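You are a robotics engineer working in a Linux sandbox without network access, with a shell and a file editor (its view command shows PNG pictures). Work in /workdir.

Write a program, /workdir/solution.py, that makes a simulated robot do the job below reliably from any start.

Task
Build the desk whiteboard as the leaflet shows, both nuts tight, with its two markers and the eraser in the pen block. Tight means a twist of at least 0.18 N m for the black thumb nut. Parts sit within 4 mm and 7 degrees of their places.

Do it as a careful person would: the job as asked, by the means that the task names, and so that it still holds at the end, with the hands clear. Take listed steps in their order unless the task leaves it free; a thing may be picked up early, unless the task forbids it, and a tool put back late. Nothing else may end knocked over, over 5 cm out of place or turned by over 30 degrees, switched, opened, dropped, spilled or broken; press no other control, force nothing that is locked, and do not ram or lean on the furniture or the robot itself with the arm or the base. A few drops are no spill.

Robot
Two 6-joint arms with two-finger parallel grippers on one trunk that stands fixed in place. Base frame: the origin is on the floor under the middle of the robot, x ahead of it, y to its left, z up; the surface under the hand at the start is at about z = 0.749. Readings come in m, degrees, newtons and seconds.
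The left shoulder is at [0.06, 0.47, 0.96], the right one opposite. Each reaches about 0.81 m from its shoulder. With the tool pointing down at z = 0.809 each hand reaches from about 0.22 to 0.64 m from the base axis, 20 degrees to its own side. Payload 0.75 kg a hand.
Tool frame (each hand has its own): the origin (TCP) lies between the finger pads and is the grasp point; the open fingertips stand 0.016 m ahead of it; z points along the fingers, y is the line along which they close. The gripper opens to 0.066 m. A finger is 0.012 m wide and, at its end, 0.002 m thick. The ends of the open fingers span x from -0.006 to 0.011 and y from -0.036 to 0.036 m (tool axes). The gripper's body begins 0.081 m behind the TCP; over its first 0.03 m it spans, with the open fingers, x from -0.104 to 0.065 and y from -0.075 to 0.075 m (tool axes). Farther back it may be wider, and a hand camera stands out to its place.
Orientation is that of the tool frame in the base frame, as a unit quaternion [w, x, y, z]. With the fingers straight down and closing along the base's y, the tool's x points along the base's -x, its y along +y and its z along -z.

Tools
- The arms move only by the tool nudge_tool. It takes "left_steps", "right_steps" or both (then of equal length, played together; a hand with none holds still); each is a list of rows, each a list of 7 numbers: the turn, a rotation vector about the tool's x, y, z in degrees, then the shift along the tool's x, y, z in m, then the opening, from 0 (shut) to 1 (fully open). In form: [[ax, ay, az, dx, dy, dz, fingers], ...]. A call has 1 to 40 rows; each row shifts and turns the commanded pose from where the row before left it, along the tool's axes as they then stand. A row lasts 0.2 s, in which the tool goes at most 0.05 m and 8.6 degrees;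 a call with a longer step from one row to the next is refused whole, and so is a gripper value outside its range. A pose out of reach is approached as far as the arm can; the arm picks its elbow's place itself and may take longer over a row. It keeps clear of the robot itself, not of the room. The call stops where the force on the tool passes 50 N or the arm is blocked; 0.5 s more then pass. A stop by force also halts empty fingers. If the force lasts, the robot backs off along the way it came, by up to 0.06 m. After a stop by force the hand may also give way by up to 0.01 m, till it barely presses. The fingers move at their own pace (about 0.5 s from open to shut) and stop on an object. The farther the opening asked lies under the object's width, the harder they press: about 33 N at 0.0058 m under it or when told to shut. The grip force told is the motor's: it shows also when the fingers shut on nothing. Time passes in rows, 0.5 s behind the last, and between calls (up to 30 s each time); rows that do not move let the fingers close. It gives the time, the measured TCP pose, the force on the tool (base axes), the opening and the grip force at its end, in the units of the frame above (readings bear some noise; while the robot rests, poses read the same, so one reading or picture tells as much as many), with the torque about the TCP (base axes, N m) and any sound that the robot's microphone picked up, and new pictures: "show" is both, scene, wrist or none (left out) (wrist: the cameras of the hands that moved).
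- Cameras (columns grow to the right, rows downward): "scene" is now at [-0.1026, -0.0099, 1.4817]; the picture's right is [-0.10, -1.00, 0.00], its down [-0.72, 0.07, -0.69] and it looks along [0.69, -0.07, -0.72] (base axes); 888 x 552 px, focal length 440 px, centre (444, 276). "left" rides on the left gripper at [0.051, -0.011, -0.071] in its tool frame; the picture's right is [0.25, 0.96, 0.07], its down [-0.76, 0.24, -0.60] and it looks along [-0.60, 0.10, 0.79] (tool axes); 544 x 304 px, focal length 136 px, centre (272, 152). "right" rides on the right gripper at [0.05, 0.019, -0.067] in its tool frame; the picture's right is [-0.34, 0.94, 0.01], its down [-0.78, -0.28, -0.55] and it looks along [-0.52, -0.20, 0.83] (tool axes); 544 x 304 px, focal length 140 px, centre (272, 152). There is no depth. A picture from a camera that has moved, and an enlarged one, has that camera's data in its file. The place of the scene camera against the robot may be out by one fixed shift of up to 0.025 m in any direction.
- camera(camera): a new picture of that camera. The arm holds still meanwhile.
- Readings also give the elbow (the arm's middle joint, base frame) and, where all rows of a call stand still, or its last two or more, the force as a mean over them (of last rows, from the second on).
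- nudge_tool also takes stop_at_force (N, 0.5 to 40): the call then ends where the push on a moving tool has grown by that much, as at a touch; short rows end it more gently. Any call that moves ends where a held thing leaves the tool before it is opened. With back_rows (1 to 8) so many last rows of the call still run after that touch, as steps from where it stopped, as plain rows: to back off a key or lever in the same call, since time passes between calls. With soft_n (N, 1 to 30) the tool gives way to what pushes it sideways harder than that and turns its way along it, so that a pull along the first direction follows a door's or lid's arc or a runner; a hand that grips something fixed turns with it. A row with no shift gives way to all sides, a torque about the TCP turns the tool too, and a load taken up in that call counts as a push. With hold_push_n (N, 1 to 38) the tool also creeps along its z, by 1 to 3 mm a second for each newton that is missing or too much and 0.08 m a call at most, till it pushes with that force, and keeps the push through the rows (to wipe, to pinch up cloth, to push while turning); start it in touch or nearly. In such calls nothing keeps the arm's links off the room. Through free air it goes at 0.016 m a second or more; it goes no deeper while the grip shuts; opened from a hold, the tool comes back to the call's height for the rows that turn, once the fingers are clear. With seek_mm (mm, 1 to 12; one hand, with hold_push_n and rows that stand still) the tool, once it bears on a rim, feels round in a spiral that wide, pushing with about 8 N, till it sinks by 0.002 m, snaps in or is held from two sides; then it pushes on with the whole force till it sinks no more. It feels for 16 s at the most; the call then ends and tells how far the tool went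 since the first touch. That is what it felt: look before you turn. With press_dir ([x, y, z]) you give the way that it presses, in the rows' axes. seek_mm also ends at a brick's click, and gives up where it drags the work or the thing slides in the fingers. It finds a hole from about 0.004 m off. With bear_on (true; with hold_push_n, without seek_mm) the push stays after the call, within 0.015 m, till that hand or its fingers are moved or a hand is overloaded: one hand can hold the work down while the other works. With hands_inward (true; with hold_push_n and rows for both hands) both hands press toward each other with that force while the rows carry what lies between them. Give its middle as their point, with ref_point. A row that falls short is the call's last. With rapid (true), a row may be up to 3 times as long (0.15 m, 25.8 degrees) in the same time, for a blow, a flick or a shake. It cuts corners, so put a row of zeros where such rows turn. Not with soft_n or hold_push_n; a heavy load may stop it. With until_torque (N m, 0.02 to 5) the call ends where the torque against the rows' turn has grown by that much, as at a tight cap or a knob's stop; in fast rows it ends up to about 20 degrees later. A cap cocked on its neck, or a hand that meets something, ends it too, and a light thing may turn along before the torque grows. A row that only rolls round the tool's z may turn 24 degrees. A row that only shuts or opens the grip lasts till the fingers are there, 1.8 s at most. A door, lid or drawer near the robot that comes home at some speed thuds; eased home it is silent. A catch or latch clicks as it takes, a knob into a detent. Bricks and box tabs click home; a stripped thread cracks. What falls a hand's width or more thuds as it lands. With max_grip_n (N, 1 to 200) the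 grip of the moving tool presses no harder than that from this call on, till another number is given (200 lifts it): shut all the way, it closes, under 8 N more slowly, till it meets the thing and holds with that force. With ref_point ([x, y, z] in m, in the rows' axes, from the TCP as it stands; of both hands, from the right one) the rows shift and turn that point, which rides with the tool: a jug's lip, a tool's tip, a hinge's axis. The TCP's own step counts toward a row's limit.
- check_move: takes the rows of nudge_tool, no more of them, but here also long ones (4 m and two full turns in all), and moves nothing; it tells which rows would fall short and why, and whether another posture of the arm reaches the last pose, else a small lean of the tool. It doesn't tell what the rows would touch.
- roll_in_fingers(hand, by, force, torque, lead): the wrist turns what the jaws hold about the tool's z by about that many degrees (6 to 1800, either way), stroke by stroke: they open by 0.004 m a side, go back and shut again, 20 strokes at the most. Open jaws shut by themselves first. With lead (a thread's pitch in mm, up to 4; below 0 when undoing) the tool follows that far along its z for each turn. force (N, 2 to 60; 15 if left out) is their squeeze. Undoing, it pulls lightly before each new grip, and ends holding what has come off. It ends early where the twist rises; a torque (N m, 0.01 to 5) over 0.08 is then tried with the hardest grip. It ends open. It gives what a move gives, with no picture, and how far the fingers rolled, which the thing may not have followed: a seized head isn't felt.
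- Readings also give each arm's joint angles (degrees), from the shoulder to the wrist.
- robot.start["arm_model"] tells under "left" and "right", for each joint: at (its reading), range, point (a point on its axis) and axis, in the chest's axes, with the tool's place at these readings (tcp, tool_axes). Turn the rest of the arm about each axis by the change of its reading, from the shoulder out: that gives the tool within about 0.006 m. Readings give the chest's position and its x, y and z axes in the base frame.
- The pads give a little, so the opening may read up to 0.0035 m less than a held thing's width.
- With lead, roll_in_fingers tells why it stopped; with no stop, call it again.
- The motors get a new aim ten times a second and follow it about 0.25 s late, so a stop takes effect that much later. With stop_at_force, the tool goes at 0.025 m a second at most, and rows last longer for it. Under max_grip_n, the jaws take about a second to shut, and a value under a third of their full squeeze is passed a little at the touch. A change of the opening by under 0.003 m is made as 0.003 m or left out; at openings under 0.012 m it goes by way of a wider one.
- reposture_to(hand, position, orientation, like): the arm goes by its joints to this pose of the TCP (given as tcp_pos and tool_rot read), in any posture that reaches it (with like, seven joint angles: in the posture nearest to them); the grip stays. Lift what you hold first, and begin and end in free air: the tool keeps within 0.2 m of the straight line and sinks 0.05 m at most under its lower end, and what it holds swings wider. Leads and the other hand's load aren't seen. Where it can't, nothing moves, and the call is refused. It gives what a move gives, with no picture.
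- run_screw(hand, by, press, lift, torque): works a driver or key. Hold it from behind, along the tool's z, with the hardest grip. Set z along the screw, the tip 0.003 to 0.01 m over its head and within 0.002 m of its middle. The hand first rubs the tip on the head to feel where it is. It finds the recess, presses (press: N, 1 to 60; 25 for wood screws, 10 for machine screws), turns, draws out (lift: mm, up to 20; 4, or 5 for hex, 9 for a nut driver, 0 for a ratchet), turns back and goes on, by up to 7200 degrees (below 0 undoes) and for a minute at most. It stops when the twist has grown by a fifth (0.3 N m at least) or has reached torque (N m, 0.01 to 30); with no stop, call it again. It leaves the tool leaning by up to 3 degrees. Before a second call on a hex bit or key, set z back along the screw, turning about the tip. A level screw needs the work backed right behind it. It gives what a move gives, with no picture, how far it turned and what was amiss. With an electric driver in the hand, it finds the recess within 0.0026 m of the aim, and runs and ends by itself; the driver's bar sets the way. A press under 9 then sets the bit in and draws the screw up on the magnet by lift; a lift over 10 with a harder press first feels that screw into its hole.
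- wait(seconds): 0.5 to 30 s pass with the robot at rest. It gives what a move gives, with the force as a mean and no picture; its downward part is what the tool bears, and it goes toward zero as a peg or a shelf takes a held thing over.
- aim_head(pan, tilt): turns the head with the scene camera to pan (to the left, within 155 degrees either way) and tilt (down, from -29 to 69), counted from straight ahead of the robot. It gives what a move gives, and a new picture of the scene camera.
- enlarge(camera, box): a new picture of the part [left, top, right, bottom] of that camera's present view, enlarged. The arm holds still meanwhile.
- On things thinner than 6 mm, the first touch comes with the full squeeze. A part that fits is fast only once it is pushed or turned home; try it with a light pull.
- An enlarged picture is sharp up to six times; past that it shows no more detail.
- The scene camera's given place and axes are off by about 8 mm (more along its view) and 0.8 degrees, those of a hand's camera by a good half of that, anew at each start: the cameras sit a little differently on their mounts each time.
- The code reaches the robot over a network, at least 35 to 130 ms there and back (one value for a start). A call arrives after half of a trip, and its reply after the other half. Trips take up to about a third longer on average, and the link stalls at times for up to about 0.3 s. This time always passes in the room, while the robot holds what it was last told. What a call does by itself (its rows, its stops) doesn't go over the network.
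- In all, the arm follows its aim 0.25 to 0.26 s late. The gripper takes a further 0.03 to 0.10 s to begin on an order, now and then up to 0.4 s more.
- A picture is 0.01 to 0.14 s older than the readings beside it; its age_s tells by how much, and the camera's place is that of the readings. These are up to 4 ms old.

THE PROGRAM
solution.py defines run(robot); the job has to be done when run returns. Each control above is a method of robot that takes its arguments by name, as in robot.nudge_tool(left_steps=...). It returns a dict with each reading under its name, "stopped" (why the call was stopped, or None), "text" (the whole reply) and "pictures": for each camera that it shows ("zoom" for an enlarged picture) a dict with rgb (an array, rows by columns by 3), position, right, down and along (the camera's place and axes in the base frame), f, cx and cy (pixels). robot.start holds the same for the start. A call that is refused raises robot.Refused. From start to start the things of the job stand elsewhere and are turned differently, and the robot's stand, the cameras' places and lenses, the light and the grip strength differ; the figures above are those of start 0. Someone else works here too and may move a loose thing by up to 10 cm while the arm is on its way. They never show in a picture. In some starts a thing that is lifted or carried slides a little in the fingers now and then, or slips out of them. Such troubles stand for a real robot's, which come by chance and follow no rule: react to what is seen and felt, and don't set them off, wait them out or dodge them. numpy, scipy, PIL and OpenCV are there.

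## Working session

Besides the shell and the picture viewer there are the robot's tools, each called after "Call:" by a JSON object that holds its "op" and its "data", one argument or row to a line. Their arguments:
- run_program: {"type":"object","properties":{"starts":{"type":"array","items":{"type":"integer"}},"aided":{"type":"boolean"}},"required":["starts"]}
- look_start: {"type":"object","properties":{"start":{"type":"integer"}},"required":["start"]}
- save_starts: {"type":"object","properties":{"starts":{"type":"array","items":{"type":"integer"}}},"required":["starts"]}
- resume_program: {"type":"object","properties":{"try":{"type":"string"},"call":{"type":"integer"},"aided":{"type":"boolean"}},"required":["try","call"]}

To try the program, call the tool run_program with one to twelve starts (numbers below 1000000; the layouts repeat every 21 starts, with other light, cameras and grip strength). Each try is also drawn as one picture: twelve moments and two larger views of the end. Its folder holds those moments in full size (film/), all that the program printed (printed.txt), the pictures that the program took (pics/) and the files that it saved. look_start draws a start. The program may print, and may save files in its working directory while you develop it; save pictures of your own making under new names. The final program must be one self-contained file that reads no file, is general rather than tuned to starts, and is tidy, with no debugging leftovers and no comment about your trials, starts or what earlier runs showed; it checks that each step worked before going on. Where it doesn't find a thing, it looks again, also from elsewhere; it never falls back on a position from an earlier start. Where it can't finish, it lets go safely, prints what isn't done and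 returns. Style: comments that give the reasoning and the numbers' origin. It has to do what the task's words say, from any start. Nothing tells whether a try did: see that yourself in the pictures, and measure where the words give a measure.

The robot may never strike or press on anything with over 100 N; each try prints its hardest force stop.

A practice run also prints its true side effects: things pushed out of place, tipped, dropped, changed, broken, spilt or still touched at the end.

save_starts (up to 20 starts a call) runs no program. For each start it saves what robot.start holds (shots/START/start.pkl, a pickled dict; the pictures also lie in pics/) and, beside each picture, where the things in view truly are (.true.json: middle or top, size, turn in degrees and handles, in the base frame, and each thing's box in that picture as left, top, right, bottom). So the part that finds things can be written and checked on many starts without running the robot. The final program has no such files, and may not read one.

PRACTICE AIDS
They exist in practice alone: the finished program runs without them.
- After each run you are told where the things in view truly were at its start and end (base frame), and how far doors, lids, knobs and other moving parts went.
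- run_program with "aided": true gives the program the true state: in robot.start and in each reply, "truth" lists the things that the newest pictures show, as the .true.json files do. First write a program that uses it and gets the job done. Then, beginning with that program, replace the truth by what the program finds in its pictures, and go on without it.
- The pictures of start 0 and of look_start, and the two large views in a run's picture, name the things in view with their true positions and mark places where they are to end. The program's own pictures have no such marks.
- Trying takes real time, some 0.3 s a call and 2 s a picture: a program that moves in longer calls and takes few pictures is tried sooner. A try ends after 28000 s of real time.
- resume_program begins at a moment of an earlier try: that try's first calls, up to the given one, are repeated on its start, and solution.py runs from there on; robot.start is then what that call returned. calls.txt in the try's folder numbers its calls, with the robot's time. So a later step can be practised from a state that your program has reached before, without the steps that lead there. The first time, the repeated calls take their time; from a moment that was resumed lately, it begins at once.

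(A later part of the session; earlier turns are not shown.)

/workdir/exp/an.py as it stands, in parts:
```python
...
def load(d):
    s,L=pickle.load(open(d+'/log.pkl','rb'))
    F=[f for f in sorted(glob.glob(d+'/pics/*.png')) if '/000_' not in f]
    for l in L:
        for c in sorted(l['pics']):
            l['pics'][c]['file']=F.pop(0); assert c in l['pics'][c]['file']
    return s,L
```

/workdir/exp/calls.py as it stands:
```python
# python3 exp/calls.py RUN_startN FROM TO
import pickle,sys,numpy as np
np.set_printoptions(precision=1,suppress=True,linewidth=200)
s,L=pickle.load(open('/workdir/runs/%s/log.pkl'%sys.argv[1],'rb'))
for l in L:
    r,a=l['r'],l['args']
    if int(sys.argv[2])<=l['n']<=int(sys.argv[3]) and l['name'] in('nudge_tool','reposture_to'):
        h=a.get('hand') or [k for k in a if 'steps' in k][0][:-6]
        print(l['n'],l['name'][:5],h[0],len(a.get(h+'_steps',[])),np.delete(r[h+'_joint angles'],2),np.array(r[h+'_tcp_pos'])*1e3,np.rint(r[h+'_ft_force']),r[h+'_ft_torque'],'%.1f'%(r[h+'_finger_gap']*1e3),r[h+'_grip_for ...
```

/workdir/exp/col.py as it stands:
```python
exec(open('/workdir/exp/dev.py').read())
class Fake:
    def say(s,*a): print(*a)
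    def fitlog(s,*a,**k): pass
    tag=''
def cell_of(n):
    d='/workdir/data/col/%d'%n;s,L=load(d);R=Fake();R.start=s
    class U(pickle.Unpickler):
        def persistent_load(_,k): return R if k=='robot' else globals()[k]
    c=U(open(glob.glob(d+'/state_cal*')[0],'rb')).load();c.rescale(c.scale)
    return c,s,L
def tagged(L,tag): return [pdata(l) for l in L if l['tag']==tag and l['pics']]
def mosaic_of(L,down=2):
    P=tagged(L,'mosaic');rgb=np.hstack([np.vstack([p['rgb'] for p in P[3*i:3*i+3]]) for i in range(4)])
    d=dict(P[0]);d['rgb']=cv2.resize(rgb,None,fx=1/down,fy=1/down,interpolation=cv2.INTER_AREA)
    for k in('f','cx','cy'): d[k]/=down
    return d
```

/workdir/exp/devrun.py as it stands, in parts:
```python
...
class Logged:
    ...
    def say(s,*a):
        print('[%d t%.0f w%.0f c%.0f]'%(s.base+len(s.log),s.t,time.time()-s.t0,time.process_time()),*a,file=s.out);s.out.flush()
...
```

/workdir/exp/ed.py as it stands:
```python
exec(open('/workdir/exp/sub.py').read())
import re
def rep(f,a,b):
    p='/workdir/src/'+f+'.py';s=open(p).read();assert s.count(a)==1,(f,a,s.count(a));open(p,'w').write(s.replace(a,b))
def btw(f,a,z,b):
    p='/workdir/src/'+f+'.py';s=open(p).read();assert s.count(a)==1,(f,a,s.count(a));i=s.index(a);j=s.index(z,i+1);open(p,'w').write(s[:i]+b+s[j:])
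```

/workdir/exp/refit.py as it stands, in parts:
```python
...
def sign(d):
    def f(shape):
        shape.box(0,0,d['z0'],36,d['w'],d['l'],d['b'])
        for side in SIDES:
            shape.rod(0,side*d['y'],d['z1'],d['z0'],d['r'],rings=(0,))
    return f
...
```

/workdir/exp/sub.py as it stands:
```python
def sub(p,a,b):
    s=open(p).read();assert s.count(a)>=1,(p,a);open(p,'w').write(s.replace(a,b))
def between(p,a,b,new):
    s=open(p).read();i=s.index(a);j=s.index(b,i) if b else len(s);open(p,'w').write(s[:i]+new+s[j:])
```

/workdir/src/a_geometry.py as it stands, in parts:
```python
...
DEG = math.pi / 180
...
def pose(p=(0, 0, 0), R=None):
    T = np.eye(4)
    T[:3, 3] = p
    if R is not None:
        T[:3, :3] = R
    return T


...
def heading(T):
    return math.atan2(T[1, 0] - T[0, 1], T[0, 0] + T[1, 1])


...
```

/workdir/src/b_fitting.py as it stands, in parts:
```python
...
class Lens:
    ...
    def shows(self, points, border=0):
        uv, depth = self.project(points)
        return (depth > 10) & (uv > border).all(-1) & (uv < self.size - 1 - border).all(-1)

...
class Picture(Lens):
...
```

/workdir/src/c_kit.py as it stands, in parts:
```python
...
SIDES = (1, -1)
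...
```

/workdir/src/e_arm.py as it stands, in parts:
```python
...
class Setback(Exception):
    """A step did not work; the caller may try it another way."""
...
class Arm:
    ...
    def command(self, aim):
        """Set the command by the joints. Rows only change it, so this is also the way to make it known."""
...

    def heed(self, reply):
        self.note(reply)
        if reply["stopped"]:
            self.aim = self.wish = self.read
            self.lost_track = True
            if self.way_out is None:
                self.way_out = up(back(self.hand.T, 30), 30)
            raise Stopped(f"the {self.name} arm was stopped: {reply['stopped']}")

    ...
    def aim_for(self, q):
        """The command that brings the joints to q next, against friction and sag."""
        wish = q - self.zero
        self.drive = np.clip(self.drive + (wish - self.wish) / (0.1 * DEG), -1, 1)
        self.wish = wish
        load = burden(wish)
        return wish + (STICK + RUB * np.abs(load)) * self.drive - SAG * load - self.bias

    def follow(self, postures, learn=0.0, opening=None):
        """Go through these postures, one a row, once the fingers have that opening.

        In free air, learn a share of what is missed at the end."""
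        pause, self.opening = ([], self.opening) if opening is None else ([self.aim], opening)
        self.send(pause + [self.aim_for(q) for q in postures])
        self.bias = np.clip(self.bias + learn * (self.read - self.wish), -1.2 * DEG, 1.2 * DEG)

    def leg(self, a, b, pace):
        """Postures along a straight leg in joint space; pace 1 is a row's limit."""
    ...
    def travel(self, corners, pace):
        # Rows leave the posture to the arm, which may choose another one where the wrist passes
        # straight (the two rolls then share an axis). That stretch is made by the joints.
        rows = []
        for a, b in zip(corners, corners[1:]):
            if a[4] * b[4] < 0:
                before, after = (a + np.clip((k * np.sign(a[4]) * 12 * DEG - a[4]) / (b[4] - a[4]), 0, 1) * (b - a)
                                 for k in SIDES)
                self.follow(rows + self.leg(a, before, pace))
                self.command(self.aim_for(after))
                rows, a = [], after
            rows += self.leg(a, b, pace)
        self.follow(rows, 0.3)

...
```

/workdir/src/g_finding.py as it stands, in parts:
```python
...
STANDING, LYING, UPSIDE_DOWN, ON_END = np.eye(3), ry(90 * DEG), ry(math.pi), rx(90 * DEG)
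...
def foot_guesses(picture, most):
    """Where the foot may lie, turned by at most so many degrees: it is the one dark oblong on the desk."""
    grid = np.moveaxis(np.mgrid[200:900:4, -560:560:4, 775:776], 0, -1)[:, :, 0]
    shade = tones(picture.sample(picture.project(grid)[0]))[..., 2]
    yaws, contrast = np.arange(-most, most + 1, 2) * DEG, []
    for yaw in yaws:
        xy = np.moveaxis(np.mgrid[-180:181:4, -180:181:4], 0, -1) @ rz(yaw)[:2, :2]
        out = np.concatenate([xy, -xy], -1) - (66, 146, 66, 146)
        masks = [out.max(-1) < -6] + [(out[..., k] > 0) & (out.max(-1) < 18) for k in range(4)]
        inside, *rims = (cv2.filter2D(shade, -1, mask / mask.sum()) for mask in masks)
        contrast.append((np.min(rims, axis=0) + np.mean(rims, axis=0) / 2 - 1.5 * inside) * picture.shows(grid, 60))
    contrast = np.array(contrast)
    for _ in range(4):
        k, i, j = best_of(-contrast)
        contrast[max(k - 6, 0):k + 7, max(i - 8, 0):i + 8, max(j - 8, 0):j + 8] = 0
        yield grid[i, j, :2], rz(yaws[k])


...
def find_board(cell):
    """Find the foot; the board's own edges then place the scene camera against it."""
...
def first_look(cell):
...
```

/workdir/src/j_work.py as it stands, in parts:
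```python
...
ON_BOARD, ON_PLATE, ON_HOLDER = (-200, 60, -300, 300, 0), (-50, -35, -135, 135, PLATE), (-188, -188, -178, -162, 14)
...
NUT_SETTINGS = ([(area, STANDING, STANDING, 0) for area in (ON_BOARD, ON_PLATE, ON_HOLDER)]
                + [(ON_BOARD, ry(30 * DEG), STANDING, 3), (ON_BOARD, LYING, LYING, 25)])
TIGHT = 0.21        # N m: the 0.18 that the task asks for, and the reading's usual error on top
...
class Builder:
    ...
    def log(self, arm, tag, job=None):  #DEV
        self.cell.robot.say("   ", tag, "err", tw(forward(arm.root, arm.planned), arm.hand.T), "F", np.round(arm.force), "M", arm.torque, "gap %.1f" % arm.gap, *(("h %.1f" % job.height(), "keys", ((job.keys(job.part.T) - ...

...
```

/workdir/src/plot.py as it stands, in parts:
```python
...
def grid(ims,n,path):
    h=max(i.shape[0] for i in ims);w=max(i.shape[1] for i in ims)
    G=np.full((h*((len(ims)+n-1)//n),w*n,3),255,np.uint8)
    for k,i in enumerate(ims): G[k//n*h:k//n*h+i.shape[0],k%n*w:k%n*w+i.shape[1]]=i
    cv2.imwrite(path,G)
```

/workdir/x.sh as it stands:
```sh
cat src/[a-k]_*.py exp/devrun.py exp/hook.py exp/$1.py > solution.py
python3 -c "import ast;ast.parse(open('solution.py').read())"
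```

```bash
cd /workdir && grep -n "reposture" runs/033_start93/calls.txt | cut -c1-330; python3 exp/calls.py 033_start93 766 787 | cut -c1-200; cat > /tmp/t4.py <<'EOF'
import pickle,glob,numpy as np
for f in sorted(glob.glob('/workdir/runs/03[123]*/log.pkl')):
    L=pickle.load(open(f,'rb'))[1];last=None
    for l in L:
        if l['name']=='reposture_to' and last:
            h=l['args']['hand'];a=np.array(last[h+'_joint angles']);b=np.array(l['args']['like'])
            if abs(a-b).max()>5: print(f[14:27],l['n'],h,a.round(),b.round(),'dt %.1f'%(l['r']['t']-last['t']),np.round(last[h+'_tcp_pos'],2),np.round(l['args']['position'],2))
        if 'left_joint angles' in l['r']: last=l['r']
EOF
python3 /tmp/t4.py | cut -c1-200 | tail -22
```

```text
1:1 0.8 s reposture_to
3:3 2.6 s reposture_to
34:34 57.4 s reposture_to
73:73 111.7 s reposture_to
95:95 144.1 s reposture_to
144:144 202.5 s reposture_to
405:405 538.4 s reposture_to
422:422 562.8 s reposture_to
753:753 970.6 s reposture_to
773:773 994.2 s reposture_to
784:784 1005.7 s reposture_to
787:787 1009.4 s reposture_to
766 nudge r 9 [  3.   14.3 142.7 -22.7 -24.    9.6] [ 447.  -417.9  820.8] [  6.   0. -10.] [0.11, -0.25, -0.03] 10.8 32.9
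770 nudge r 17 [   0.9  -15.   140.9 -132.   -14.5  118.8] [ 418.9 -427.3  949. ] [-8. -0. -0.] [0.01, 0.19, 0.23] 10.8 33.2
772 nudge l 2 [-12.9 -20.3  99.4   3.8  74.6  76.4] [ 389.1  532.4 1139.5] [7. 0. 4.] [0.08, -0.02, -0.04] 34.3 0.1
773 repos r 0 [   0.9  -15.   140.9 -132.1  -14.5  118.9] [ 419.1 -427.3  949. ] [ 0.  1. -3.] [-0.07, -0.2, -0.2] 10.8 33.3
774 nudge r 2 [   0.9  -15.   140.9 -132.1  -14.5  118.9] [ 419.1 -427.3  949. ] [ 1.  1. -3.] [-0.06, -0.19, -0.17] 10.8 33.0
775 nudge r 10 [ -11.7  -19.6  100.1 -151.1  -76.8  119. ] [ 396.6 -443.7 1152.1] [ 2.  1. -6.] [0.07, -0.24, -0.07] 10.8 32.9
782 nudge r 19 [  5.3   5.6  75.8 -74.2 -13.7  43.5] [ 628.8 -371.6 1339.3] [-11.  -2.  -4.] [-0.06, -0.04, 0.21] 10.8 32.8
784 repos r 0 [  5.3   5.7  75.7 -74.5 -13.5  43.9] [ 629.3 -372.1 1339.2] [ 1. -1. -2.] [0.06, -0.06, 0.28] 10.8 32.9
785 nudge r 2 [  5.3   5.7  75.7 -74.5 -13.5  43.9] [ 629.3 -372.1 1339.1] [ 0. -1. -2.] [0.08, -0.08, 0.27] 10.8 33.4
786 nudge r 2 [  5.3   5.7  75.7 -74.5 -13.5  43.9] [ 629.3 -372.1 1339.2] [ 1. -2. -2.] [0.06, -0.06, 0.3] 10.8 32.9
787 repos r 0 [ 30.6  13.6  69.6 -55.7  10.4  17.3] [ 612.1 -178.1 1276.4] [-9. -8. -2.] [0.01, -0.16, 0.16] 10.8 32.5
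032_start87/l 25 left [ 45.  30.   0.  81. -85.  16. -51.] [  39.   25.    0.   88. -111.   -8.  -57.] dt 1.3 [0.56 0.04 1.01] [0.54 0.05 1.  ]
032_start87/l 45 left [ 48.  26.   0.  86. -58. -11. 159.] [ 51.  15.   0. 101. -26.  14. 156.] dt 1.4 [ 0.47 -0.04  1.03] [0.43 0.05 0.98]
032_start87/l 75 right [ 42.  20.   0. 111.  87.  13. 111.] [ 60.  10.   0. 122.  91. -11. 104.] dt 1.3 [ 0.42 -0.08  0.89] [ 0.33 -0.08  0.91]
032_start87/l 90 right [   5.   10.    0.   80.   89.  -11. -107.] [  12.   21.    0.   71.   66.   13. -108.] dt 1.3 [ 0.67 -0.45  1.24] [ 0.7  -0.3   1.17]
032_start87/l 417 right [47. 12.  0. 90. 33. 13. 12.] [ 51.   6.   0.  99.  41. -12.  14.] dt 1.3 [ 0.45 -0.02  1.11] [ 0.44 -0.04  1.15]
032_start87/l 553 right [  26.    8.    0.   90. -139.  -11.   35.] [  40.   19.    0.   86. -133.   13.   41.] dt 1.3 [ 0.58 -0.19  1.14] [ 0.57 -0.08  1.13]
033_start93/l 34 left [ 46.   6.   0. 112. -69.  11. -64.] [  48.   17.    0.  107. -110.  -13.  -26.] dt 1.5 [0.45 0.12 1.01] [0.4  0.04 0.94]
033_start93/l 73 right [  8.  15.   0. 110.  92.  10.   6.] [ 18.  20.   0. 104. 115. -14.  24.] dt 1.3 [ 0.59 -0.36  0.96] [ 0.61 -0.34  0.93]
033_start93/l 95 right [ 30.  28.   0.  87. 124. -14.  28.] [27. 24.  0. 81. 93. 11.  5.] dt 1.4 [ 0.63 -0.19  0.96] [ 0.63 -0.14  1.09]
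033_start93/l 144 left [ -6.  22.   0. 105. -39. -13. -88.] [ -4.  20.   0. 104.  -6.  11. -97.] dt 1.4 [0.64 0.5  0.94] [0.61 0.51 0.91]
033_start93/l 405 left [ 26. -10.   0. 119.  20.  12.  15.] [ 41.  -6.   0. 126.  24. -13.  19.] dt 1.3 [0.47 0.26 1.07] [0.43 0.17 1.05]
033_start93/l 422 left [ 65.   9.   0. 106.  -2. -13.  14.] [ 63.  21.   0.  89. -36.  11.  14.] dt 1.5 [ 0.3  -0.05  1.07] [ 0.36 -0.07  1.03]
033_start93/l 753 right [ -1.  -8.   0. 118. -82.  10. 111.] [   0.  -20.    0.  126. -127.  -14.  134.] dt 1.7 [ 0.54 -0.51  1.09] [ 0.48 -0.43  1.1 ]
033_start93/l 787 right [  5.   6.   0.  76. -74. -14.  44.] [ 30.  13.   0.  68. -53.  10.  15.] dt 1.3 [ 0.63 -0.37  1.34] [ 0.61 -0.18  1.29]
033_start98/l 40 left [  38.   16.    0.   94.  -65.   14. -161.] [  32.   12.    0.   98.  -91.  -11. -164.] dt 1.3 [0.55 0.13 1.05] [0.54 0.13 1.07]
033_start98/l 73 right [  29.   11.    0.  107.  -60.   13. -129.] [  25.   18.    0.   97.  -86.  -11. -108.] dt 1.2 [ 0.55 -0.24  0.99] [ 0.59 -0.18  1.02]
033_start98/l 90 right [ 20.  36.   0.  55. -93. -10.  -3.] [ 21.  40.   0.  57. -51.  13.  -2.] dt 1.6 [ 0.73 -0.19  1.16] [ 0.75 -0.25  1.06]
033_start98/l 143 left [  29.   10.    0.  102. -101.  -11.   47.] [ 38.   3.   0. 114. -92.  13.  75.] dt 1.2 [0.54 0.17 1.05] [0.5  0.19 1.03]
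033_start98/l 226 right [ 20.  45.   0.  44.  90.  14. -85.] [ 21.  45.   0.  47. 109. -11. -73.] dt 1.3 [ 0.74 -0.16  1.14] [ 0.77 -0.23  1.11]
033_start98/l 268 right [  3.  -3.   0.  95. 117. -10. -54.] [  9.   3.   0.  92. 104.  14. -54.] dt 1.2 [ 0.6  -0.47  1.23] [ 0.62 -0.33  1.22]
033_start98/l 618 left [ 13. -21.   0. 127.  -0.  13.  57.] [ 23. -22.   0. 137.  -4. -11.  28.] dt 1.2 [0.46 0.38 1.08] [0.43 0.31 1.08]
033_start98/l 642 left [ 42. -11.   0. 109. -34. -11.   6.] [ 35.   5.   0.  87.   7.  13. -25.] dt 1.6 [0.42 0.13 1.23] [0.53 0.13 1.19]
```

```bash
cd /workdir && python3 - <<'EOF'
exec(open('/workdir/exp/ed.py').read())
rep('e_arm','''                before, after = (a + np.clip((k * np.sign(a[4]) * 12 * DEG - a[4]) / (b[4] - a[4]), 0, 1) * (b - a)
                                 for k in SIDES)
                self.follow(rows + self.leg(a, before, pace))
                self.command(self.aim_for(after))
                rows, a = [], after
''','''                before, *beyond = (a + np.clip((k * np.sign(b[4]) * DEG - a[4]) / (b[4] - a[4]), 0, 1) * (b - a)
                                   for k in (-12, 12, 18, 9, 25))
                self.follow(rows + self.leg(a, before, pace))
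                rows, a = [], self.command_any(beyond)
''')
rep('e_arm','''    def heed(self, reply):''','''    def command_any(self, postures):
        """Go to the first of these postures that the robot finds a way to."""
        for q in postures:
            try:
                self.command(self.aim_for(q))
                return q
            except self.robot.Refused:
                self.robot.say("    refused", q / DEG)  #DEV
                continue
        raise Setback(f"the {self.name} wrist does not turn over")

    def heed(self, reply):''')
rep('j_work','''(ON_BOARD, LYING, LYING, 25)])''','''(ON_BOARD, LYING, LYING, 25), (ON_BOARD, UPSIDE_DOWN, UPSIDE_DOWN, 25)])''')
EOF
for r in 93 98; do awk '/===== lower rail/,/===== cork/' runs/033_start$r/out.txt | sed -n '/survey near/,$p' | grep -v -E "usual|arrive" | sed 's/ w[0-9]* c[0-9]*\]/]/; s/ M \[[^]]*\]//' | cut -c1-190 | head -34; done
```

```text
[330 t430]   fit survey near sup 0.73 480 rail 0.76 241 post 0.81 149 post 0.66 166 trim[0.56 0.06 0.83 0.05 0.25 0.1 ]
[330 t430]     slid [ 0.26 -0.47  0.18  0.08  0.17  0.22] least 0.72
[330 t430]     mates [ 0.    0.    0.    0.02 -0.02  0.14] [ 0.    0.    0.   -0.12 -0.34 -0.22]
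[331 t433]     entry err [0.35 0.73 0.69 0.04 0.07 0.06] F [2. 1. 4.] gap 12.9 h 184.7 keys [  0.31  -0.97 -12.66   0.53  -0.62   0.  ]
[332 t437]     to 158 err [ 0.02 -0.18  0.04 -0.33 -0.13 -0.04] F [3. 2. 3.] gap 12.9 h 158.3 keys [ 0.13 -0.23 -1.35 -0.04 -0.23  0.  ]
[337 t439]   fit survey inside sup 0.80 506 rail 0.82 239 post 0.74 177 post 0.80 157 trim[ 0.09 -0.21  0.33  0.12  0.23  0.07]
[337 t439]     slid [ 1.02  0.66  0.04  0.13 -0.6  -0.57] least 0.64
[337 t439]     mates [ 0.    0.    0.    0.02  0.01 -0.3 ] [ 0.    0.    0.    0.06 -0.55 -0.26]
[337 t439]     inside? err [ 0.04 -0.28 -0.06 -0.31 -0.1  -0.06] F [2. 1. 4.] gap 12.9 h 159.1 keys [ 1.13  0.37 -3.28  0.07  0.41  0.01]
[338 t441]     to 138 err [-1.28 -1.03  0.01 -0.1   0.28  0.06] F [-5. -8.  5.] gap 12.9 h 137.7 keys [-1.54 -0.92 -0.29 -1.3  -0.92  0.01]
[339 t443]     to 118 err [-1.26 -0.93  1.28 -0.09  0.03  0.  ] F [-6. -7.  5.] gap 12.9 h 119.1 keys [-1.34 -0.84 -0.34 -1.31 -0.83  0.01]
[340 t445]     to 98 err [-0.44 -1.24 -0.63 -0.16 -0.02  0.03] F [-6. -6.  7.] gap 12.9 h 97.3 keys [-0.62 -1.21 -0.63 -0.5  -1.21  0.01]
[341 t446]     to 78 err [-0.   -1.   -0.81 -0.19 -0.02 -0.06] F [-6. -6.  6.] gap 12.9 h 77.1 keys [ 0.05 -1.03 -0.77 -0.18 -1.03  0.01]
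[342 t448]     to 58 err [ 1.26 -0.07  3.75 -0.14 -0.33  0.2 ] F [-2. -2.  0.] gap 13.6 h 61.7 keys [ 0.84 -0.16 -0.68  1.66 -0.16  0.  ]
[343 t452]     wiggle err [-0.35 -1.46 -0.88 -0.19  0.18  0.  ] F [2. 2. 1.] gap 13.8 h 57.0 keys [-0.5  -1.45 -0.71 -0.51 -1.45  0.  ]
[345 t455]     to 38 err [ 0.89  0.95  8.07  0.03 -0.83  0.25] F [-6. -4.  0.] gap 14.5 h 45.9 keys [ 0.56  0.91 -0.16  1.62  0.91  0.  ]
[346 t459]     wiggle err [-0.37 -0.45 -1.44 -0.66 -0.06  0.21] F [6. 7. 0.] gap 14.7 h 39.3 keys [-0.92 -0.5  -2.66 -0.09 -0.49  0.  ]
[348 t462]     to 18 err [-1.22  1.48 10.89  0.41 -1.15  0.42] F [-7. -5.  1.] gap 16.1 h 29.5 keys [-1.82  1.69  0.   -0.03  1.69 -1.24]
[349 t466]     wiggle err [-0.81  0.81  3.14  0.26 -0.08  0.23] F [-0.  2.  2.] gap 15.9 h 26.3 keys [-1.26  0.95  0.   -0.31  0.96 -1.01]
[351 t472]     wiggle err [-1.41 -0.84 -0.18 -0.4   0.27  0.36] F [ 3.  3. -0.] gap 16.6 h 18.1 keys [-2.41 -0.75 -1.49 -0.98 -0.74  0.  ]
[353 t474]     to 16 err [-1.48 -0.79  0.97 -0.37 -0.24  0.45] F [-4. -3.  0.] gap 16.6 h 17.6 keys [-2.58 -0.68 -1.55 -0.79 -0.67  0.  ]
[355 t476]   fit survey splay sup 0.75 532 post 0.79 146 post 0.90 177
[355 t476]     splay 0.1
[356 t477]     open err [-1.47 -0.77  0.89 -0.19 -0.12  0.39] F [0. 2. 1.] gap 25.5
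[359 t487]     foot [0.23 0.   0.12] [0.46 0.03 0.1 ] 0.77
[363 t489]   fit survey seated sup 0.83 1680 rail 0.96 454 post 0.69 251 post 0.76 325
[363 t489]     evident 0.96 0.89 colour 1.00
[363 t489]   seated [-0.45  0.46 -0.43 -0.37  0.58 -0.27] h 0.2 sup 0 least 1.00
[365 t490]   fit survey splay sup 0.85 679 post 0.84 142 post 0.88 185
[365 t490]     splay -0.1
[365 t490] ===== cork
[370 t485]   fit survey near sup 0.77 553 rail 0.82 322 post 0.73 200 post 0.71 143 trim[ 1.28  0.36 -0.05 -0.24 -0.02 -0.04]
[370 t485]     slid [-0.04 -0.03  0.04 -0.   -0.04  0.  ] least 0.69
[370 t485]     mates [ 0.    0.    0.    0.01  0.02 -0.23] [ 0.    0.    0.   -0.09 -0.19  0.08]
[371 t488]     entry err [ 0.5  -0.52 -0.7  -0.07 -0.18 -0.05] F [-0. -0.  4.] gap 12.5 h 177.4 keys [  0.7   -2.45 -12.69   0.44  -2.09   0.  ]
[372 t492]     to 152 err [-0.57 -0.15 -1.16 -0.43  0.05  0.13] F [ 6.  7. -3.] gap 12.5 h 151.1 keys [-0.93 -0.13 -1.64 -0.43 -0.12  0.  ]
[377 t493]   fit survey inside sup 0.77 652 rail 0.80 287 post 0.74 233 post 0.76 221 trim[ 0.76  0.17  0.6  -0.27 -0.1  -0.05]
[377 t493]     slid [ 0.67  0.05 -0.29  0.21  0.09  0.12] least 0.57
[377 t493]     mates [ 0.    0.    0.   -0.   -0.93 -0.03] [ 0.    0.    0.    0.02 -0.3  -0.81]
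[377 t493]     inside? err [-0.57 -0.15 -1.16 -0.43  0.05  0.13] F [ 4.  7. -3.] gap 12.5 h 151.7 keys [ 0.84  0.41 -1.32 -0.19  0.41  0.02]
[378 t496]     to 132 err [ 0.28  0.61  0.99  0.2  -0.05  0.2 ] F [-7. -7.  5.] gap 12.5 h 133.3 keys [-0.18  0.66  0.02  0.59  0.67 -0.74]
[379 t497]     to 112 err [ 0.73  0.65  1.22  0.15 -0.06  0.1 ] F [-8. -8.  5.] gap 12.5 h 113.4 keys [ 0.55  0.64  0.02  0.92  0.64 -0.56]
[380 t499]     to 92 err [ 1.29  0.08  1.68 -0.02 -0.13 -0.06] F [-6. -8.  6.] gap 12.5 h 93.5 keys [ 1.51 -0.02 -0.1   1.24 -0.02  0.02]
[381 t500]     to 72 err [ 1.27 -0.45  1.66 -0.12 -0.17 -0.11] F [-7. -6.  6.] gap 12.5 h 73.6 keys [ 1.58 -0.57 -0.5   1.14 -0.57  0.01]
[382 t502]     to 52 err [ 1.85 -0.22  4.69  0.96 -0.4  -0.1 ] F [ 3.  1. -8.] gap 13.3 h 59.0 keys [ 2.31 -0.26  0.01  1.86 -0.24 -3.59]
[383 t506]     wiggle err [ 0.91 -1.27  0.63 -0.34  0.18 -0.12] F [-1. -2.  1.] gap 13.3 h 52.7 keys [ 1.13 -1.4  -1.25  0.66 -1.4   0.01]
[385 t509]     to 32 err [ 1.74  0.17 10.29  1.27 -0.71  0.02] F [-2. -3. -3.] gap 14.0 h 45.4 keys [ 2.11  0.22  0.01  2.06  0.27 -4.7 ]
[386 t513]     wiggle err [ 0.62 -0.62  0.8  -0.21  0.07  0.17] F [ 3.  4. -2.] gap 14.0 h 37.1 keys [ 0.14 -0.66 -0.77  0.79 -0.66  0.01]
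[388 t519]     wiggle err [-0.49  0.44  0.05 -0.06  0.14  0.23] F [ 5.  7. -6.] gap 14.0 h 31.8 keys [-1.07  0.5  -0.19 -0.2   0.51  0.01]
[390 t522]     to 12 err [ 0.78  0.95  9.51  1.26 -0.63 -0.33] F [-9. -7.  4.] gap 14.8 h 24.6 keys [ 2.13  1.02  0.    0.71  1.07 -4.72]
[391 t526]     wiggle err [ 0.51 -1.1   2.61  0.16 -0.05 -0.09] F [ 4.  4. -0.] gap 15.2 h 18.3 keys [ 0.75 -1.12  0.    0.37 -1.12 -0.59]
[393 t531]     wiggle err [ 0.06  0.67  1.86 -0.06  0.06 -0.07] F [ 7.  6. -4.] gap 15.2 h 13.7 keys [ 0.32  0.64 -0.23  0.02  0.64  0.  ]
[395 t534]     to 8 err [-0.28  0.79  2.52 -0.05 -0.19  0.01] F [-7. -6.  2.] gap 15.2 h 10.6 keys [-0.15  0.79 -0.23 -0.15  0.79  0.  ]
[397 t535]   fit survey splay sup 0.77 623 post 0.81 224 post 0.88 185
[397 t535]     splay 0.4
[398 t536]     open err [-0.09  0.94  1.3   0.03  0.28  0.26] F [-4. -6.  0.] gap 24.2
[401 t544]     foot [ 1.05 -0.13  0.45] [ 1.28 -0.14  0.44] 0.76
[405 t546]   fit survey seated sup 0.81 1884 rail 0.93 462 post 0.80 250 post 0.76 344
[405 t546]     evident 0.93 0.86 colour 1.00
[405 t546]   seated [-0.85  0.46 -0.11 -0.4  -0.04 -0.54] h 0.7 sup 0 least 1.00
[407 t548]   fit survey splay sup 0.82 748 post 0.87 144 post 0.87 186
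[407 t548]     splay 0.1
[407 t548] ===== cork
```

```bash
cd /workdir && cat det.sh; sh x.sh full; time timeout 570 sh det.sh 2>&1 | cut -c1-200 | tail -60
```

```text
export OMP_NUM_THREADS=1; (python3 exp/det1.py $(seq 42 51) > /tmp/a.txt 2>&1 & python3 exp/det1.py $(seq 52 61) > /tmp/b.txt 2>&1; wait); cat /tmp/a.txt /tmp/b.txt
42 14+1s g2.5/2.8 [ 0.2  2.2 -0.3] NO nut d544 tilt0/0 yaw-0 m 0.3 s 0.47
43 16+0s g3.4/3.6 [-0.1 -1.4 -0.6] 
44 12+0s g3.6/3.9 [2.5 4.2 1.1] sign d8 tilt13/23 yaw-2 m 6.0 s 0.37
45 10+0s g2.2/2.6 [ 0.7 -1.2  0.2] 
46 13+0s g2.6/2.9 [1.1 2.2 0.8] rail d3 tilt8/0 yaw-1 m 9.3 s 0.57
47 10+0s g1.6/2.0 [0.3 3.1 0.8] 
48 11+0s g1.9/2.3 [-0.4 -0.7 -0.6] 
49 12+0s g1.8/2.2 [-0.4 -4.4 -0.2] post d3 tilt0/0 yaw90 m 16.1 s 0.49
Traceback (most recent call last):
  File "/workdir/exp/det1.py", line 14, in <module>
    c.snap=lambda cam:Picture(d,cam);panorama=lambda c:Picture(M,c.eye);t0=time.time();first_look(c);c.rescale(sc);out=[]
                                                                                       ~~~~~~~~~~^^^
  File "/workdir/src/g_finding.py", line 360, in first_look
    find_board(cell)
    ~~~~~~~~~~^^^^^^
  File "/workdir/src/g_finding.py", line 319, in find_board
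    raise Setback("the framing board with the foot is not to be seen")
Setback: the framing board with the foot is not to be seen
52 11+0s g2.3/2.6 [1.1 4.7 1.5] 
53 14+0s g2.6/2.9 [1.  6.6 0.3] nut d9 tilt16/17 yaw0 m 5.7 s 0.65
54 12+0s g1.9/2.3 [-1.2  1.3 -0.9] 
55 13+1s g1.8/2.2 [-1.4 -3.9 -1. ] post d2 tilt0/0 yaw90 m 29.5 s 0.57 | NO nut d520 tilt0/0 yaw0 m 0.2 s 0.46
56 11+0s g1.9/2.3 [-0.6 -2.3 -0. ] block d1 tilt180/0 yaw152 m 39.8 s 0.79
57 13+0s g2.3/2.7 [-2.9 -1.9 -2.7] 
58 12+1s g1.8/2.2 [1.5 1.9 1.2] NO nut d688 tilt0/0 yaw-0 m 0.9 s 0.39
59 12+1s g3.1/3.5 [ 0.5 -0.8  0.3] nut d13 tilt49/46 yaw0 m 2.9 s 0.51 | NO nut d465 tilt0/46 yaw0 m 0.3 s 0.48
60 15+1s g2.4/2.7 [2.  2.3 1.2] sign d9 tilt31/90 yaw3 m 19.2 s 0.72 | nut d12 tilt0/0 yaw-0 m 7.0 s 0.65 | NO nut d508 tilt0/0 yaw0 m 0.8 s 0.51
61 10+0s g1.8/2.2 [ 0.7 -3.9 -0. ] nut d9 tilt15/17 yaw0 m 5.2 s 0.65
real	2m11.140s
user	3m44.303s
sys	0m6.603s
```

```bash
cd /workdir && cat exp/det1.py | head -16; cat > /tmp/t5.py <<'EOF'
s=open('/workdir/exp/det1.py').read()
s=s[:s.index('t0=time.time();first_look(c)')]
s+='''c.robot.say=print
    P=Picture(d,c.eye)
    print([(xy,round(heading(pose(R=R))/DEG)) for xy,R in foot_guesses(P,30)])
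    E=c.eye.T
    for k in range(3):
        c.eye.T=E
        try: find_board(c)
        except Setback as e: print(e)
    cv2.imwrite('/workdir/v/p.png',d['rgb'][...,::-1])
'''
exec(s)
EOF
OMP_NUM_THREADS=1 python3 /tmp/t5.py 50
```

```text
exec(open('/workdir/exp/col.py').read())
def compare(c,TR,part):
    F=true_pose([t for t in TR if 'foot' in t['name']][0]);name=part.name
    T=[t for t in TR if KIND.get(t['name'])==name.split()[-1] and (' ' not in name or name in t['name'])]
    m=apply(inverse(c.board.T),part.middle)
    d,t=min([(norm(apply(inverse(F),np.array(t['centre'])*1e3)-m),k) for k,t in enumerate(T)]+[(999,-1)])
    A=inverse(c.board.T)@part.T;tilt=math.acos(min(1,A[2,2]))/DEG
    dy=(heading(A)-heading(inverse(F)@true_pose(T[t])))/DEG if T else 0;per=360 if name in('post','block') else 1 if name[-3:] in('nut','ker') else 180;dy=(dy+per/2)%per-per/2
    return d,tilt,T[t]['tilt'] if T else 0,dy
for n in map(int,sys.argv[1:]):
    c,s,L=cell_of(n);TR=truth(s,L);E0=c.eye.local;c.parts=[];d=pdata([l for l in L if l['name']=='aim_head'][0]);sc=c.scale;c.rescale(.97);c.eye.T=camera_pose(d);S=[]
    c.robot.say=lambda *a:S.append(a[2]) if 'search' in a[0] else None
    M=mosaic_of(L);g=Picture(tagged(L,'tiles')[0],c.eye).grain;M['rgb']=np.clip(cv2.GaussianBlur(M['rgb'].astype('f4'),(0,0),.5)+RANDOM.normal(size=M['rgb'].shape)*g*.85,0,255)
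    c.snap=lambda cam:Picture(d,cam);panorama=lambda c:Picture(M,c.eye);t0=time.time();first_look(c);c.rescale(sc);out=[]
    for part,txt in zip(c.parts,S):
        dd,tilt,tt,dy=compare(c,TR,part)
[(array([ 896, -560]), 0), (array([ 896, -528]), 0), (array([ 896, -560]), -14), (array([ 896, -560]), 14)]
  board [ 896 -560] (0.2864066858802269, 561)
  board [ 896 -528] (0.28166041029743355, 548)
  board [ 896 -560] (0.29849154679693746, 560)
  board [ 896 -560] (0.2865777013548671, 543)
the framing board with the foot is not to be seen
  board [ 896 -560] (0.28817278679153197, 561)
  board [ 896 -528] (0.28028845029847144, 548)
  board [ 896 -560] (0.2944296305331506, 562)
  board [ 896 -560] (0.2886519323136693, 541)
the framing board with the foot is not to be seen
  board [ 896 -560] (0.287913273228739, 561)
  board [ 896 -528] (0.2790391133092398, 548)
  board [ 896 -560] (0.2973185666176718, 558)
  board [ 896 -560] (0.28980003866789694, 541)
the framing board with the foot is not to be seen
```

View /workdir/v/p.png

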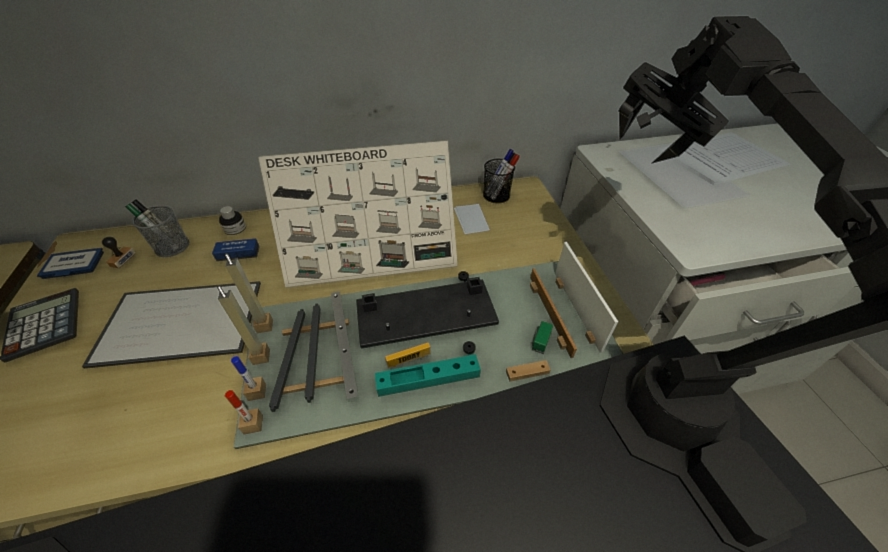

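```bash
cd /workdir && python3 - <<'EOF'
exec(open('/workdir/exp/ed.py').read())
rep('g_finding','''    yaws, contrast = np.arange(-most, most + 1, 2) * DEG, []
''','''    yaws, contrast = np.arange(-most, most + 1, 2) * DEG, []
    in_reach = picture.shows(grid, 60) & (np.abs(grid - grid.mean((0, 1)))[..., :2] < (260, 390)).all(-1)
''')
rep('g_finding','''- 1.5 * inside) * picture.shows(grid, 60))''','''- 1.5 * inside) * in_reach)''')
EOF
sh x.sh full; timeout 570 sh det.sh 2>&1 | cut -c1-200 | tail -60
```

```text
42 14+1s g2.5/2.8 [ 0.2  2.2 -0.3] NO nut d544 tilt0/0 yaw-0 m 0.3 s 0.47
43 16+0s g3.4/3.6 [-0.1 -1.4 -0.6] 
44 13+0s g3.6/3.9 [2.5 4.2 1.1] sign d8 tilt13/23 yaw-2 m 6.0 s 0.37
45 10+0s g2.2/2.6 [ 0.7 -1.2  0.2] 
46 13+0s g2.6/2.9 [1.1 2.2 0.8] rail d3 tilt8/0 yaw-1 m 9.3 s 0.57
47 11+0s g1.6/2.0 [0.3 3.1 0.8] 
48 11+0s g1.9/2.3 [-0.4 -0.7 -0.6] 
49 12+0s g1.8/2.2 [-0.4 -4.4 -0.2] post d3 tilt0/0 yaw90 m 16.1 s 0.49
50 11+0s g2.2/2.6 [0.6 0.6 0.3] 
51 14+0s g2.6/2.9 [-0.  -2.5  0.3] NO sign d707 tilt0/0 yaw76 m 0.0 s 0.00 | post d7 tilt4/0 yaw2 m 17.7 s 0.65
52 11+0s g2.3/2.6 [1.1 4.7 1.5] 
53 13+0s g2.6/2.9 [1.  6.6 0.3] nut d9 tilt16/17 yaw0 m 5.1 s 0.65
54 12+0s g1.9/2.3 [-1.2  1.2 -0.9] rail d0 tilt90/0 yaw0 m 14.9 s 0.59
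55 13+1s g1.8/2.2 [-1.4 -4.1 -1. ] post d2 tilt0/0 yaw90 m 28.4 s 0.55 | NO nut d520 tilt0/0 yaw0 m 0.2 s 0.50
56 12+0s g1.9/2.3 [-0.5 -2.4  0.1] block d1 tilt180/0 yaw144 m 39.8 s 0.79
57 13+0s g2.3/2.7 [-2.8 -1.7 -2.7] 
58 12+1s g1.8/2.2 [1.5 1.9 1.2] NO nut d688 tilt0/0 yaw-0 m 1.4 s 0.57
59 12+1s g3.1/3.5 [ 0.5 -0.8  0.4] nut d13 tilt0/46 yaw0 m 3.2 s 0.53 | NO nut d465 tilt0/46 yaw0 m 0.4 s 0.45
60 15+1s g2.4/2.7 [1.9 2.1 1.1] sign d10 tilt29/90 yaw1 m 17.8 s 0.63 | nut d13 tilt0/0 yaw-0 m 7.0 s 0.65 | NO nut d508 tilt0/0 yaw0 m 0.4 s 0.49
61 11+0s g1.8/2.2 [ 0.6 -4.2 -0.1] nut d9 tilt16/17 yaw0 m 5.6 s 0.60
```

```bash
cd /workdir && ls && wc -l src/*.py && cat x.sh all.sh ms.sh
```

```text
all.sh
bak
data
det.sh
exp
lg.sh
ms.sh
pics
runs
shots
show.py
solution.py
src
st.sh
start0
v
x.sh
   258 src/a_geometry.py
   244 src/b_fitting.py
   140 src/c_kit.py
   245 src/d_kinematics.py
   243 src/e_arm.py
   324 src/f_cell.py
   452 src/g_finding.py
   240 src/h_plan.py
   164 src/i_jobs.py
   557 src/j_work.py
    43 src/k_run.py
    24 src/kin0.py
    19 src/plot.py
  2953 total
cat src/[a-k]_*.py exp/devrun.py exp/hook.py exp/$1.py > solution.py
python3 -c "import ast;ast.parse(open('solution.py').read())"
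export OMP_NUM_THREADS=1
echo ${@:-0 1 2 3 4 5 6 7 8 9 10 11 12 34 14 15 16 17 18 19} | tr ' ' '\n' | xargs -P2 -n1 python3 /workdir/exp/mock.py
for i in ${@:-0 1 2 3 4 5 6 7 8 9 10 11 12 34 14 15 16 17 18 19}; do echo -n "$i: $(grep -c ===== /tmp/mock$i/out.txt) ho$(grep -c 'hand over' /tmp/mock$i/out.txt) as$(grep -c 'aside' /tmp/mock$i/out.txt) sw$(grep swing /tmp/mock$i/out.txt | awk '{printf " %s/%s",$7,$9}') $(tail -1 /tmp/mock$i/out.txt | cut -d' ' -f4) | "; grep 'SETBACK\|CRASH' /tmp/mock$i/out.txt | cut -c1-200 | head -1; done
```

```bash
cd /workdir && sh x.sh full && cp -r src bak/src_1800 && time sh all.sh 3 14 && sh ms.sh 3 14
```

```text
3: 14 ho6 as1 sw 80/15 72/30 c37] | 14: 14 ho10 as1 sw 56/45 72/30 c116] | 
real	1m58.239s
user	2m18.892s
sys	0m15.076s
```

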